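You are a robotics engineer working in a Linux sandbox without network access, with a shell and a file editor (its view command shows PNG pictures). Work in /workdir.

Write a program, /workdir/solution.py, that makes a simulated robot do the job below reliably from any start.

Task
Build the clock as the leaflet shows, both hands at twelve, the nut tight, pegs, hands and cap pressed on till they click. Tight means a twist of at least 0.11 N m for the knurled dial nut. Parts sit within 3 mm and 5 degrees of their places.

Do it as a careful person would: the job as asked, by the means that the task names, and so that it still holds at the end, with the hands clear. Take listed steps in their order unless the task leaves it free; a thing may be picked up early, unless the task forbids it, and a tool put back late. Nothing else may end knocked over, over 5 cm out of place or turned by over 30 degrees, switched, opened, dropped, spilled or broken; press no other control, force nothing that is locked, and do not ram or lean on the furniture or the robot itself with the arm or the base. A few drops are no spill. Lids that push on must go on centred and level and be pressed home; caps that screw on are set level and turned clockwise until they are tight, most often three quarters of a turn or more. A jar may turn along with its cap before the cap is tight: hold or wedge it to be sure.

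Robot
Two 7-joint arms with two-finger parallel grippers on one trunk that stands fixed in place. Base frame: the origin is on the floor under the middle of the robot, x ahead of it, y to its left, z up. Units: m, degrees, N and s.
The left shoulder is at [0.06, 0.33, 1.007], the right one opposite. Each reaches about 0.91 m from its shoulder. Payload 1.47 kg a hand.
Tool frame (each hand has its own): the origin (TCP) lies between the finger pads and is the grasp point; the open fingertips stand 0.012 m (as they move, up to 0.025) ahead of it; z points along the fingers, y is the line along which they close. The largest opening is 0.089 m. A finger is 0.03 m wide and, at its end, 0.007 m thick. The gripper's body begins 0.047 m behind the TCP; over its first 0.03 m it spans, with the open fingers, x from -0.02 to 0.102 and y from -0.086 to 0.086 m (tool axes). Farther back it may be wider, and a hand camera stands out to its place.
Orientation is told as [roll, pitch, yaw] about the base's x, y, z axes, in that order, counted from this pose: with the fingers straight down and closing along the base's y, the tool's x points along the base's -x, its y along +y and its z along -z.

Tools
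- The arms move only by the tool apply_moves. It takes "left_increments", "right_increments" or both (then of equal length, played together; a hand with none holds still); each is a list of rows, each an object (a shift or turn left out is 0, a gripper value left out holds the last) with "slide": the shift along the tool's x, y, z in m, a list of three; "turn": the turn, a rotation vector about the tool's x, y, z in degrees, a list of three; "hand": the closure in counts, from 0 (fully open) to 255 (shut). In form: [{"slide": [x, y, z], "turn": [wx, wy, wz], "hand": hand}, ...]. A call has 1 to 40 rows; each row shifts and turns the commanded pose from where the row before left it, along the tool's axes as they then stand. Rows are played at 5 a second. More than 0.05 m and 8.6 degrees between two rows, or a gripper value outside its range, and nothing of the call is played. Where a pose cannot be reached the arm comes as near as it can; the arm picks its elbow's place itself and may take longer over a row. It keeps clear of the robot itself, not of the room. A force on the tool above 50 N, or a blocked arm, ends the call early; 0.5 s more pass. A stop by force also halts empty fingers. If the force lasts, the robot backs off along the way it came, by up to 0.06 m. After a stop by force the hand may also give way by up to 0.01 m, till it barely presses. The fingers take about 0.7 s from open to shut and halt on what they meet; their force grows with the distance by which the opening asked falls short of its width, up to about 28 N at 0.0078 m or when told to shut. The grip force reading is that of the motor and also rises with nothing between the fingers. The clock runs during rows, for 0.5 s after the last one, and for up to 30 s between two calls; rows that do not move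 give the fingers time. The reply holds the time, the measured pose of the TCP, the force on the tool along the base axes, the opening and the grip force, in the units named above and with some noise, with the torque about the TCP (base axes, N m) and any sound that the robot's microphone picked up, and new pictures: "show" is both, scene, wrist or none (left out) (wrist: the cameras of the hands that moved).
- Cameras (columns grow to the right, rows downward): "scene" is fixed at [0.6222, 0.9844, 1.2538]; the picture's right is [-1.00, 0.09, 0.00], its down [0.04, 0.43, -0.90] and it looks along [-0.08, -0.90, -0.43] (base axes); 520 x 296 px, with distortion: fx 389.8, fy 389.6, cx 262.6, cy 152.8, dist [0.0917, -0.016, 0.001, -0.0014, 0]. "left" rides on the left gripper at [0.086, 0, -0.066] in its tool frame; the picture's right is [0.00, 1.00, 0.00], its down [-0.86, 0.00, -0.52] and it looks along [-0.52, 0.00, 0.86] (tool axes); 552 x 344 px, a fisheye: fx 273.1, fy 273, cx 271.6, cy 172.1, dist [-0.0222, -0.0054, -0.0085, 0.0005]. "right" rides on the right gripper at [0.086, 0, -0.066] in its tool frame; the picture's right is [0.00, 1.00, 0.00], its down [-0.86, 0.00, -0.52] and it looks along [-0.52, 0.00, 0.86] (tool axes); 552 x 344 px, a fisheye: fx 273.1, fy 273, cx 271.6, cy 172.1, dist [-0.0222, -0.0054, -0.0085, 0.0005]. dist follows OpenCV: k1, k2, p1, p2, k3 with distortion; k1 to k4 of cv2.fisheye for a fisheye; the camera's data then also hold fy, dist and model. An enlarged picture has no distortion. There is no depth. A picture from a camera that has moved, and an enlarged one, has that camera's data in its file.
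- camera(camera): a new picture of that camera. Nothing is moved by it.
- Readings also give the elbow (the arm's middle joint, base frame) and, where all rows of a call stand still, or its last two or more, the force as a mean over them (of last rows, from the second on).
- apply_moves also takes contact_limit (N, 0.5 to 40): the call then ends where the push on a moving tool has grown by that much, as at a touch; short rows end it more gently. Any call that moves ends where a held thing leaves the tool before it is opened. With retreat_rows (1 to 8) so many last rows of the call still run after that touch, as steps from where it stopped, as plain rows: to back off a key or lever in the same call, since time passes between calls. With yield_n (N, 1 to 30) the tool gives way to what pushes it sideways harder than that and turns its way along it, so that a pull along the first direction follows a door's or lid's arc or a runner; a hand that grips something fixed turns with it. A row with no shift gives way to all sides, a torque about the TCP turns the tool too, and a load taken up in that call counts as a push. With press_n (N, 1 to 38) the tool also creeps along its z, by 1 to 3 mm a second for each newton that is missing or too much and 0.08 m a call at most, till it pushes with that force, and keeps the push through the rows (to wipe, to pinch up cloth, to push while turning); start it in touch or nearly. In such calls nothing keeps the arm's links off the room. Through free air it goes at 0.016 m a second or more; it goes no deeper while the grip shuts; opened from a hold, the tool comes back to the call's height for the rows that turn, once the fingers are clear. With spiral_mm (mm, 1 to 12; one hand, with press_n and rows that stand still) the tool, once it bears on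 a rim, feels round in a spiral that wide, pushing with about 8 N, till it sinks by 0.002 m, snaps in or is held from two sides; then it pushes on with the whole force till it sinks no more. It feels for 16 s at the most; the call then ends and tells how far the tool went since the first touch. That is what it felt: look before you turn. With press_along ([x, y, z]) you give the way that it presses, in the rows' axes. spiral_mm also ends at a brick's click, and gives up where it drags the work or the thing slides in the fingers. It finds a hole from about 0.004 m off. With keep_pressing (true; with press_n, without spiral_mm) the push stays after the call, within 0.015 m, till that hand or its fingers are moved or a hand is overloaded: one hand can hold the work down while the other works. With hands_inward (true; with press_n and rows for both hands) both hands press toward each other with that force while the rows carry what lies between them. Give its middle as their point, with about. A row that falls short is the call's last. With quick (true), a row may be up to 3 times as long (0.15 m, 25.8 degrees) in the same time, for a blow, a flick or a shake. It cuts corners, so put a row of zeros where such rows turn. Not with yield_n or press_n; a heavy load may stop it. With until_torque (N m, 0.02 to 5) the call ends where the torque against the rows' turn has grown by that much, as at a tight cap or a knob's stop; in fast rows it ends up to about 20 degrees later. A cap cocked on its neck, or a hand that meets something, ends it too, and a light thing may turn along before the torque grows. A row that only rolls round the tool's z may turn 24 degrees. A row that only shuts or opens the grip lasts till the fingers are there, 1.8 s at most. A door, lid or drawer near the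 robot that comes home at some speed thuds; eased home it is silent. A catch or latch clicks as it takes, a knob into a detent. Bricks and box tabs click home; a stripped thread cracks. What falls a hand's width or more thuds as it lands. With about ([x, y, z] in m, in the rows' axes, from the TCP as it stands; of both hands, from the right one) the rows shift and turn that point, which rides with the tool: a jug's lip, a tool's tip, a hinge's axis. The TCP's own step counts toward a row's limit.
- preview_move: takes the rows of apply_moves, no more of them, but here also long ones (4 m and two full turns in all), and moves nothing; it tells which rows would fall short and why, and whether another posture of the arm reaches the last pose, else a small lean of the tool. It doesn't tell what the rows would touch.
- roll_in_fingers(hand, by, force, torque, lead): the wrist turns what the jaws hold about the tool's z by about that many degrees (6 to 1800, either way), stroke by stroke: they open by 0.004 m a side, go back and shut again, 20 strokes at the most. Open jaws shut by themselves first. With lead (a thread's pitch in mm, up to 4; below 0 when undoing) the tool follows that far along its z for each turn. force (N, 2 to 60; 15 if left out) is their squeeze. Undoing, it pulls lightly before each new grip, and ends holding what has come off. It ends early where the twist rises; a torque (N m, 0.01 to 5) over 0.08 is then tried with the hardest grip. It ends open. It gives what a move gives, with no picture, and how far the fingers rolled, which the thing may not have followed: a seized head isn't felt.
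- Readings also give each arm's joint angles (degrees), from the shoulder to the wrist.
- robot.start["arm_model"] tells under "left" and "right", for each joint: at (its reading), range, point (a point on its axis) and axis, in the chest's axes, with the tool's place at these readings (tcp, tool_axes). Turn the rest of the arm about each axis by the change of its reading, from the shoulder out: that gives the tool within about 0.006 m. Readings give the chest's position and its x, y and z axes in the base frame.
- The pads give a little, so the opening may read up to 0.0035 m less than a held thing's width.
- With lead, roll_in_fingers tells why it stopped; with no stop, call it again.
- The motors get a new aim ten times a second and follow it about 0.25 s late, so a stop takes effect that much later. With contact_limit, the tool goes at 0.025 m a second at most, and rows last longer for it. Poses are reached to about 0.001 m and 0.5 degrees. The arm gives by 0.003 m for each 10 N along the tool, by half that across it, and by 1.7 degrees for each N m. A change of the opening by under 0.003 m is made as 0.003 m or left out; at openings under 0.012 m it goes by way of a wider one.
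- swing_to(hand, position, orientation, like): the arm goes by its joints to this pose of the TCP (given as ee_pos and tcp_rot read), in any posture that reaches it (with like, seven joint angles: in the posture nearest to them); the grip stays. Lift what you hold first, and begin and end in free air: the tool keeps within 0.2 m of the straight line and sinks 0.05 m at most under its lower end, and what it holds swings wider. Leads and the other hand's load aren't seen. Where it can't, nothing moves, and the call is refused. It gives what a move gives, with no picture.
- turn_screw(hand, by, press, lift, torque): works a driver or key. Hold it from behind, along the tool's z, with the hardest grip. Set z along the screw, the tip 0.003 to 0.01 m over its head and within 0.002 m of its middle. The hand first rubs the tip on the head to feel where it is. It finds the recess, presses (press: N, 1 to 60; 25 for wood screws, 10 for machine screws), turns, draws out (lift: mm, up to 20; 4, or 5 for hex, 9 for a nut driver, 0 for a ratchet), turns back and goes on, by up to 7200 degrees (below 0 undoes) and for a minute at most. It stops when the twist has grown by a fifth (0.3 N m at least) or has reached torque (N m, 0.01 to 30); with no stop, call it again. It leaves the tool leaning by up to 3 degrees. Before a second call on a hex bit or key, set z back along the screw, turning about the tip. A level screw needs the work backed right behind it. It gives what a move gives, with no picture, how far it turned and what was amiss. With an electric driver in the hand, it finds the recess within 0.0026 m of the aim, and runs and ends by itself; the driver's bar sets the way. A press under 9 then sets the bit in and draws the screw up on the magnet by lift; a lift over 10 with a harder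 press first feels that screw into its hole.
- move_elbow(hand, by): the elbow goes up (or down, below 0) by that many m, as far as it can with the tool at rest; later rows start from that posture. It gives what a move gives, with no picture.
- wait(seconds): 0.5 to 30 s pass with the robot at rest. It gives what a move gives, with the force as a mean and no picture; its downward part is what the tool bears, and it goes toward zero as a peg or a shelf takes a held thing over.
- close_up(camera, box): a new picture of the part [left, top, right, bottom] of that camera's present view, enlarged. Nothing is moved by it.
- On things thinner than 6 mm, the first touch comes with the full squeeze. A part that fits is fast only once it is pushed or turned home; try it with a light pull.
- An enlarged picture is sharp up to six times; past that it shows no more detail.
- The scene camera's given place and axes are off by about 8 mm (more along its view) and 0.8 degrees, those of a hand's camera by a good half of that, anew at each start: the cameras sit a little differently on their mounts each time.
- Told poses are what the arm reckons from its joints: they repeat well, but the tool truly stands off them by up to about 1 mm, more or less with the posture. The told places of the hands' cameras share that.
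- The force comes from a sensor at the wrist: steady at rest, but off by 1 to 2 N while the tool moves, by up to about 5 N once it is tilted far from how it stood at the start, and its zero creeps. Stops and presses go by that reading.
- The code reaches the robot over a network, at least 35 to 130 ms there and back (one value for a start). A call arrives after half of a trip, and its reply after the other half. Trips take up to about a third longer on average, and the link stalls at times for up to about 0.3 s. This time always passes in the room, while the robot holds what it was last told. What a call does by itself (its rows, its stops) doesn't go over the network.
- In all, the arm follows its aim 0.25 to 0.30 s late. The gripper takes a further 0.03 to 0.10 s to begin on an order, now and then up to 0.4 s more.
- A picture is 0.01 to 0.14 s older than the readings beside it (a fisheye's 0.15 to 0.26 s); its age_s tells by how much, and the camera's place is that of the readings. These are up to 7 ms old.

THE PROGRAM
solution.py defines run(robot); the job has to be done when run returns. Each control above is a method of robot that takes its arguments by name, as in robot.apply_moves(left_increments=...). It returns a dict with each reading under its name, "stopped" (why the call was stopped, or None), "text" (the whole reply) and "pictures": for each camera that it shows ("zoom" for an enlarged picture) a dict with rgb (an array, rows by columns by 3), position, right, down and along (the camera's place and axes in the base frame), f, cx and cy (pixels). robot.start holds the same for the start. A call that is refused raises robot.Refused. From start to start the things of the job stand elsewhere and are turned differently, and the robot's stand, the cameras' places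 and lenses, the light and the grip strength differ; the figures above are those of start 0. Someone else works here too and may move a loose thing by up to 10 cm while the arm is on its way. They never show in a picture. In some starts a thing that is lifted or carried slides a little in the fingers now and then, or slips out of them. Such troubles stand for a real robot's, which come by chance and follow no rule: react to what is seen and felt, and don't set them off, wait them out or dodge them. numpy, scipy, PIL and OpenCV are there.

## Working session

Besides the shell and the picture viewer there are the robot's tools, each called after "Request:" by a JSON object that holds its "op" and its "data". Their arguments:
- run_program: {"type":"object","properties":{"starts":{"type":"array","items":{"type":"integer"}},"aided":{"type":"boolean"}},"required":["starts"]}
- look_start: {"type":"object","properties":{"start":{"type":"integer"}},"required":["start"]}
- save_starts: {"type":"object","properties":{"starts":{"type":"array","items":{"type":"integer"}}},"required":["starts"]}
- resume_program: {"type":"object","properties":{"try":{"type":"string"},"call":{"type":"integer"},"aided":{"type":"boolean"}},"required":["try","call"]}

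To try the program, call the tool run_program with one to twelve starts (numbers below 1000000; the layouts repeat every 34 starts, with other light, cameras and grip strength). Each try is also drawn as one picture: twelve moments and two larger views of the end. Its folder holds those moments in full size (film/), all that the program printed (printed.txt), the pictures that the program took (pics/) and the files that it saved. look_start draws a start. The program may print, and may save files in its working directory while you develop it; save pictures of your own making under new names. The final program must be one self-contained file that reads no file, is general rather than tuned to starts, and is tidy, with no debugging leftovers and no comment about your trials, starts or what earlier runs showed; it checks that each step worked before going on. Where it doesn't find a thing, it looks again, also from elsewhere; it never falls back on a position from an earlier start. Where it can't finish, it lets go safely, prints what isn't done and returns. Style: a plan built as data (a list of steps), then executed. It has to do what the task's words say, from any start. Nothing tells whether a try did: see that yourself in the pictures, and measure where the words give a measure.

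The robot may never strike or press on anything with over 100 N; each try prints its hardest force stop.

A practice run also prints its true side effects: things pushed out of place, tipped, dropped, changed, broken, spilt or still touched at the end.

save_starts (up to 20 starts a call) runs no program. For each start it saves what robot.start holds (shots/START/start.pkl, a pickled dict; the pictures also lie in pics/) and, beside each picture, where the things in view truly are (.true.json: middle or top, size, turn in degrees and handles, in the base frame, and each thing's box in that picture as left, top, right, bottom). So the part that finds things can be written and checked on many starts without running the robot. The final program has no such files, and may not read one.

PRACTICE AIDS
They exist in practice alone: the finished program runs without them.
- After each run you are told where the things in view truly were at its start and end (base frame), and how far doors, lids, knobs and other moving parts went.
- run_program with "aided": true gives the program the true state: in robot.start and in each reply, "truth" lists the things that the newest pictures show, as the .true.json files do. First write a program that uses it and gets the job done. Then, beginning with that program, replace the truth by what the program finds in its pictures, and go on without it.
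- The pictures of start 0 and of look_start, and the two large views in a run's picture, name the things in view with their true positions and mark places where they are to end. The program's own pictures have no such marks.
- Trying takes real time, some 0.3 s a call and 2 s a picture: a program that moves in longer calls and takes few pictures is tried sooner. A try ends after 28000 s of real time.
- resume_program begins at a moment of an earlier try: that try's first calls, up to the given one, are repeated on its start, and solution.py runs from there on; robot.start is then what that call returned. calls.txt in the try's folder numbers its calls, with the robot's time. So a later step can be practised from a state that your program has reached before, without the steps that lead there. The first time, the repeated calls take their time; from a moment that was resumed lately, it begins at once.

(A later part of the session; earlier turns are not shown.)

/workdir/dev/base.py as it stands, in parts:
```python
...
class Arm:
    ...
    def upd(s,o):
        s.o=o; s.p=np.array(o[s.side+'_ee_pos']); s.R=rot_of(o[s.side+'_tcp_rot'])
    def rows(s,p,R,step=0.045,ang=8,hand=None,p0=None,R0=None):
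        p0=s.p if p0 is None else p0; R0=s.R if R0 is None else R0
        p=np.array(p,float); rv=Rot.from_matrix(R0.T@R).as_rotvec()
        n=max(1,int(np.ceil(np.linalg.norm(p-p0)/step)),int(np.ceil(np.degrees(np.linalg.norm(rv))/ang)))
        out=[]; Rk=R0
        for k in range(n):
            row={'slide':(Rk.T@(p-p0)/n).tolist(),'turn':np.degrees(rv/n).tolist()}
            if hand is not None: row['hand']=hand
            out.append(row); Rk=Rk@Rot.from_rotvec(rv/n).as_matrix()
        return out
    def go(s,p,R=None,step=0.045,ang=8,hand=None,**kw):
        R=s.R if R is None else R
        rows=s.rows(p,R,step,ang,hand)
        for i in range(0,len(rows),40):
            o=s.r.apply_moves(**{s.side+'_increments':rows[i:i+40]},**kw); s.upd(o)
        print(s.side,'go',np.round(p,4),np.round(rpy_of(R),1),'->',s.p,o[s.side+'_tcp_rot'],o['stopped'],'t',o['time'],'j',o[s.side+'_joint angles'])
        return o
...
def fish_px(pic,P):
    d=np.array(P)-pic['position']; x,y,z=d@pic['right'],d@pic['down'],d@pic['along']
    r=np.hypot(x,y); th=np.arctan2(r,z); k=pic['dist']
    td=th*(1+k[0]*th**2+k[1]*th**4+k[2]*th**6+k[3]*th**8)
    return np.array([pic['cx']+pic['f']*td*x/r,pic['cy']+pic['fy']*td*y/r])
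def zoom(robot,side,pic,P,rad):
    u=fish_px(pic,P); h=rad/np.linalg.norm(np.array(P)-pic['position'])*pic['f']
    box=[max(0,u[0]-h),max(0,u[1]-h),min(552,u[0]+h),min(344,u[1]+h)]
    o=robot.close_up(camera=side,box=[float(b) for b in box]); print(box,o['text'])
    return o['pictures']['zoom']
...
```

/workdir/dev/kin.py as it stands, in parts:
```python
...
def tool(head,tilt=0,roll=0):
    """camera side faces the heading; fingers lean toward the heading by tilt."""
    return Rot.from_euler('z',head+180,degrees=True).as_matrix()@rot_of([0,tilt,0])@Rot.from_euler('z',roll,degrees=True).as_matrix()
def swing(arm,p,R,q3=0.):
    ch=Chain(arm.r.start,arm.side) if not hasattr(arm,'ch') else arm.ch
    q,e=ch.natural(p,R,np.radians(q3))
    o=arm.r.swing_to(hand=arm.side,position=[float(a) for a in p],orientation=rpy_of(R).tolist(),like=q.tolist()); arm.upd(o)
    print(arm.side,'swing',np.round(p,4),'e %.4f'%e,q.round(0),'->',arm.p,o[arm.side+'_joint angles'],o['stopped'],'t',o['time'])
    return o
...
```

View /workdir/v/a.png

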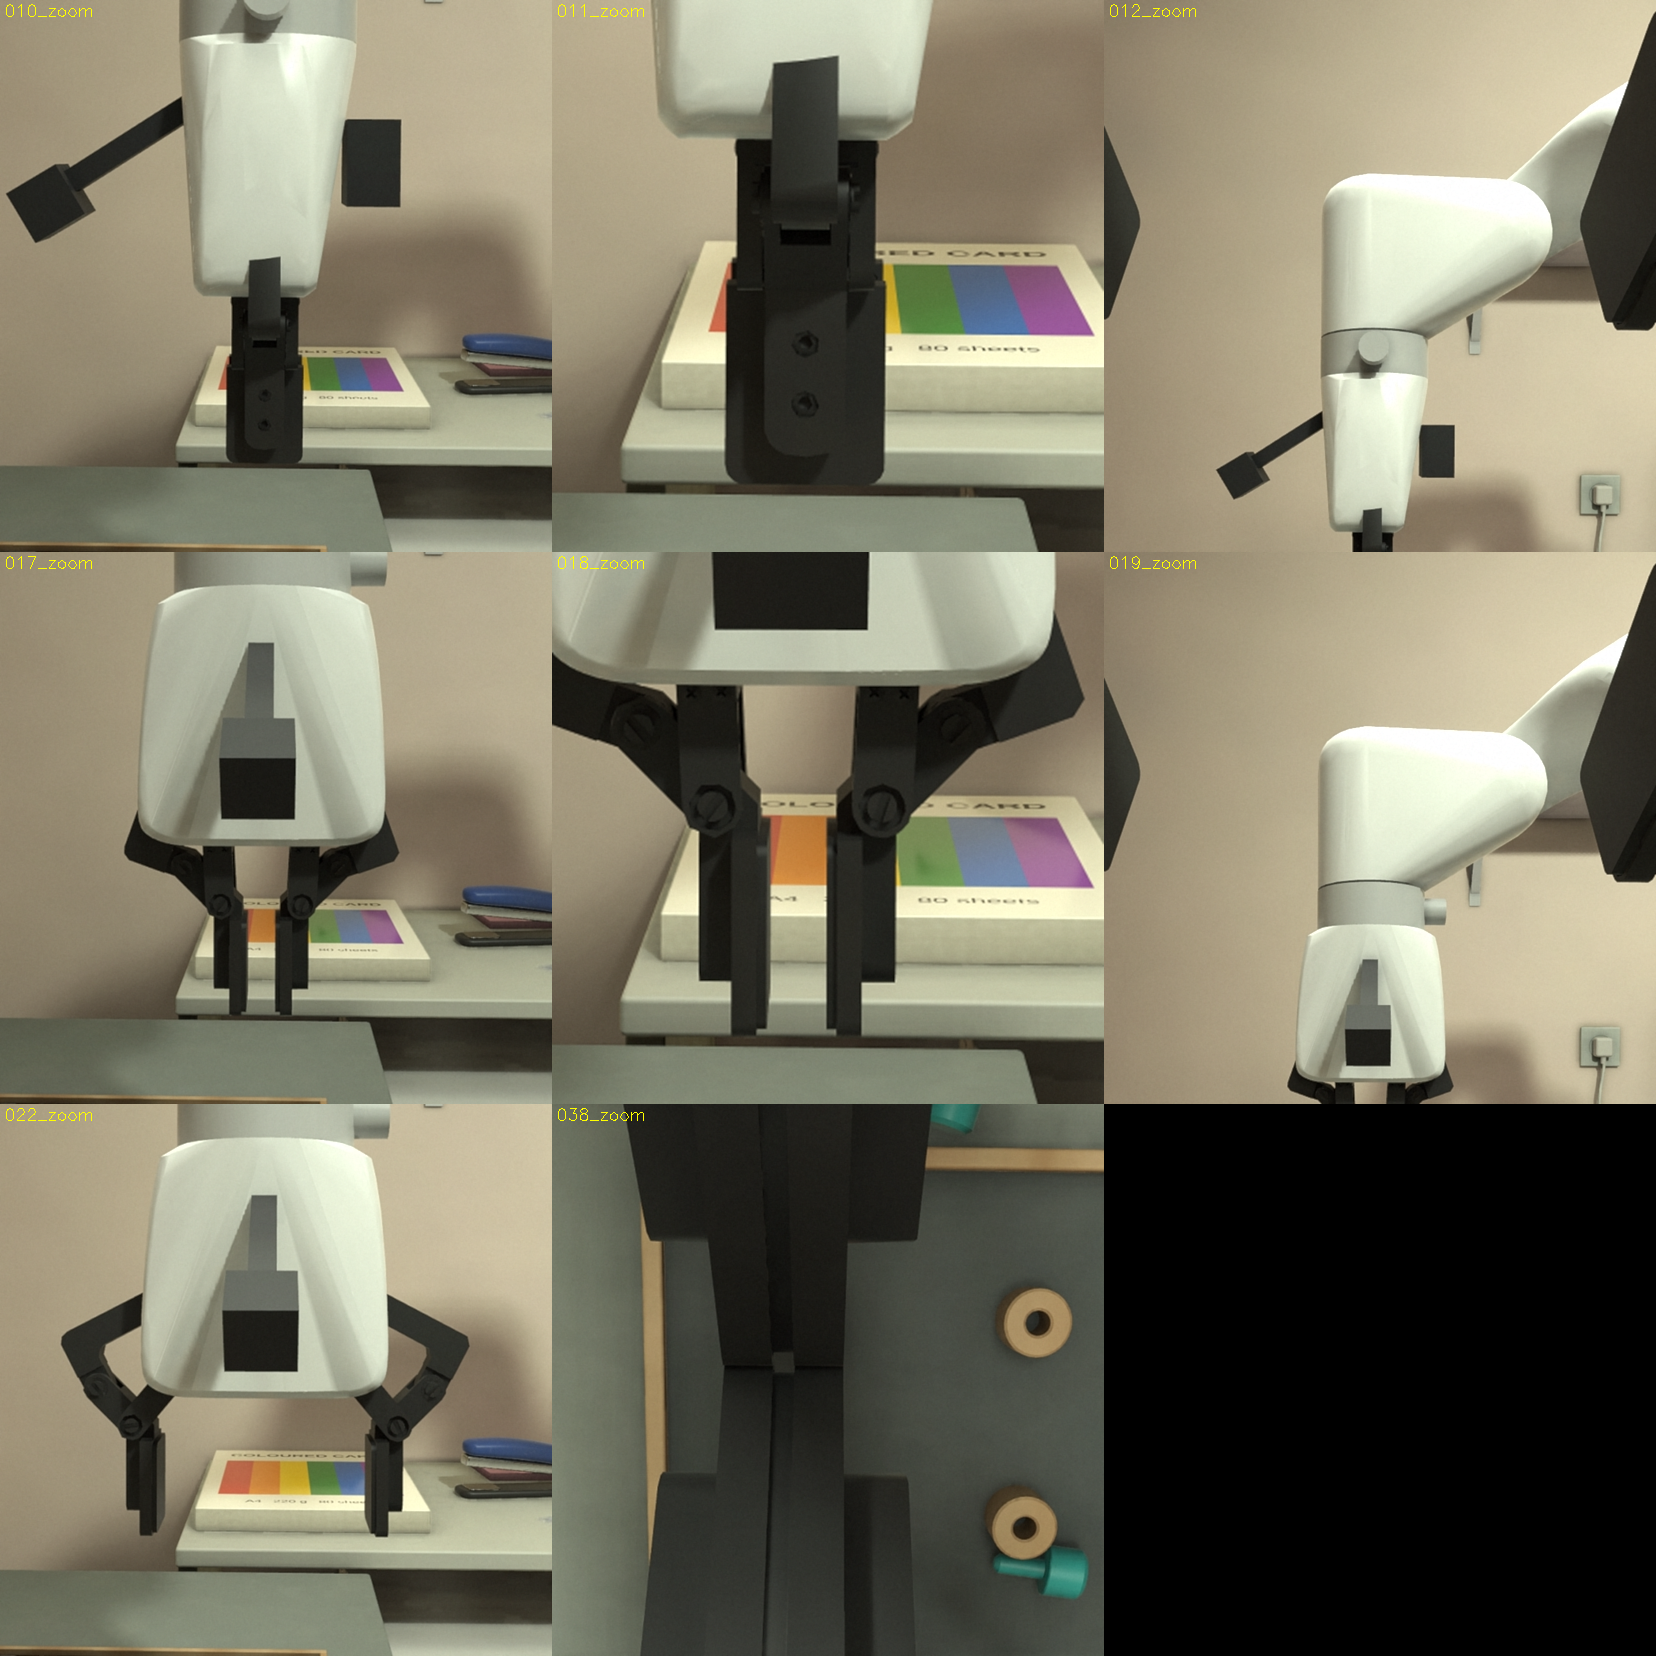

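```bash
cd /workdir; python3 - <<'EOF'
s=open('dev/base.py').read()
s=s.replace("p0=s.p if p0 is None else p0; R0=s.R if R0 is None else R0","p0=s.cp if p0 is None else p0; R0=s.cR if R0 is None else R0")
s=s.replace("R=s.R if R is None else R","R=s.cR if R is None else R")
s=s.replace("        print(s.side,'go'","        if o['stopped']: s.cp=s.p.copy(); s.cR=s.R.copy()\n        else: s.cp=np.array(p,float); s.cR=R\n        print(s.side,'go'")
s=s.replace("; print(box,o['text'])","")
open('dev/base.py','w').write(s)
s=open('dev/kin.py').read()
s=s.replace("like=q.tolist()); arm.upd(o)","like=q.tolist()); arm.upd(o); arm.cp=np.array(p,float); arm.cR=R")
open('dev/kin.py','w').write(s)
EOF
cat > dev/e5.py <<'EOF'
LOG=[]
def keep(tag,arm,o,key):
    LOG.append(dict(tag=tag,side=arm.side,pic=o['pictures'][key],o={k:v for k,v in o.items() if k not in('pictures',)}))
def shot(arm,tag,box):
    o=arm.r.close_up(camera=arm.side,box=[float(b) for b in box]); keep(tag,arm,o,'zoom'); LOG[-1]['pose']=arm.o; 
def aim(arm,P,dist,head,tilt,up=8):
    R=tool(head,tilt); a=np.radians(31.1-up)
    cam=np.array(P)-dist*(R@np.array([-np.sin(a),0,np.cos(a)]))
    arm.go(cam-R@np.array([0.086,0,-0.066]),R); arm.upd(arm.r.wait(seconds=1.0))
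def run(robot):
    L=Arm(robot,'left'); R=Arm(robot,'right')
    T=robot.start['truth']
    g=lambda n:[np.array(t['centre']) for t in T if t['name']==n]
    c=g('clock case')[0]
    swing(L,[0.5,0.35,1.02],tool(0,25)); swing(R,[0.5,-0.25,1.02],tool(0,25))
    for k in range(4):
        o=robot.wait(seconds=0.5); R.upd(o); L.upd(o); print(o['time'],o['right_ee_pos'],o['right_tcp_rot'],o['left_ee_pos'],o['left_tcp_rot'],o['right_force'],o['right_moment'])
    for A in (L,R):
        o=robot.camera(camera=A.side); keep('survey',A,o,A.side)
    for box in ([130,30,290,190],[260,30,420,190],[130,130,290,290],[260,130,420,290]): shot(R,'survey_zoom',box)
    shot(L,'survey_zoom',[150,30,400,280])
    for A,h0,park in ((R,20,[0.5,-0.4,1.0]),(L,-25,[0.5,0.35,1.0])):
        for (dx,dy,d,h,t) in ((0,0,0.26,0,25),(-0.04,0.05,0.26,0,25),(-0.04,-0.05,0.26,0,25),(0,0,0.2,0,25),(0,0,0.26,35,35),(0,0,0.26,-35,35),(0,0,0.26,0,10)):
            aim(A,c+[dx,dy,0],d,h0+h,t)
            if (dx,d,h,t)==(0,0.26,0,25): o=robot.camera(camera=A.side); fish=o['pictures'][A.side]; keep('fish',A,o,A.side)
            pic=dict(fish); pic['position']=A.p+A.R@np.array([0.086,0,-0.066]); pic['right']=A.R[:,1]; pic['down']=A.R@np.array([-0.856,0,-0.517]); pic['along']=A.R@np.array([-0.517,0,0.856])
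            u=fish_px(pic,c); hh=0.08/d*273
            shot(A,'case',[max(0,u[0]-hh),max(0,u[1]-hh),u[0]+hh,min(344,u[1]+hh)])
        aim(A,c+[0,0,0],0.26,h0,25)
        for hand in (0,128,215):
            A.go(A.cp,hand=hand); A.upd(robot.wait(seconds=1.0))
            if hand==0: shot(A,'finger',[90,200,220,330]); shot(A,'finger',[330,200,460,330])
            elif hand==128: shot(A,'finger',[180,170,364,344])
            else: shot(A,'finger',[212,180,332,300])
        A.go(park,tool(0,25),hand=0)
    pickle.dump(LOG,open('log.pkl','wb'))
EOF
cat dev/base.py dev/kin.py dev/e5.py > solution.py
```

```text
(no output)
```

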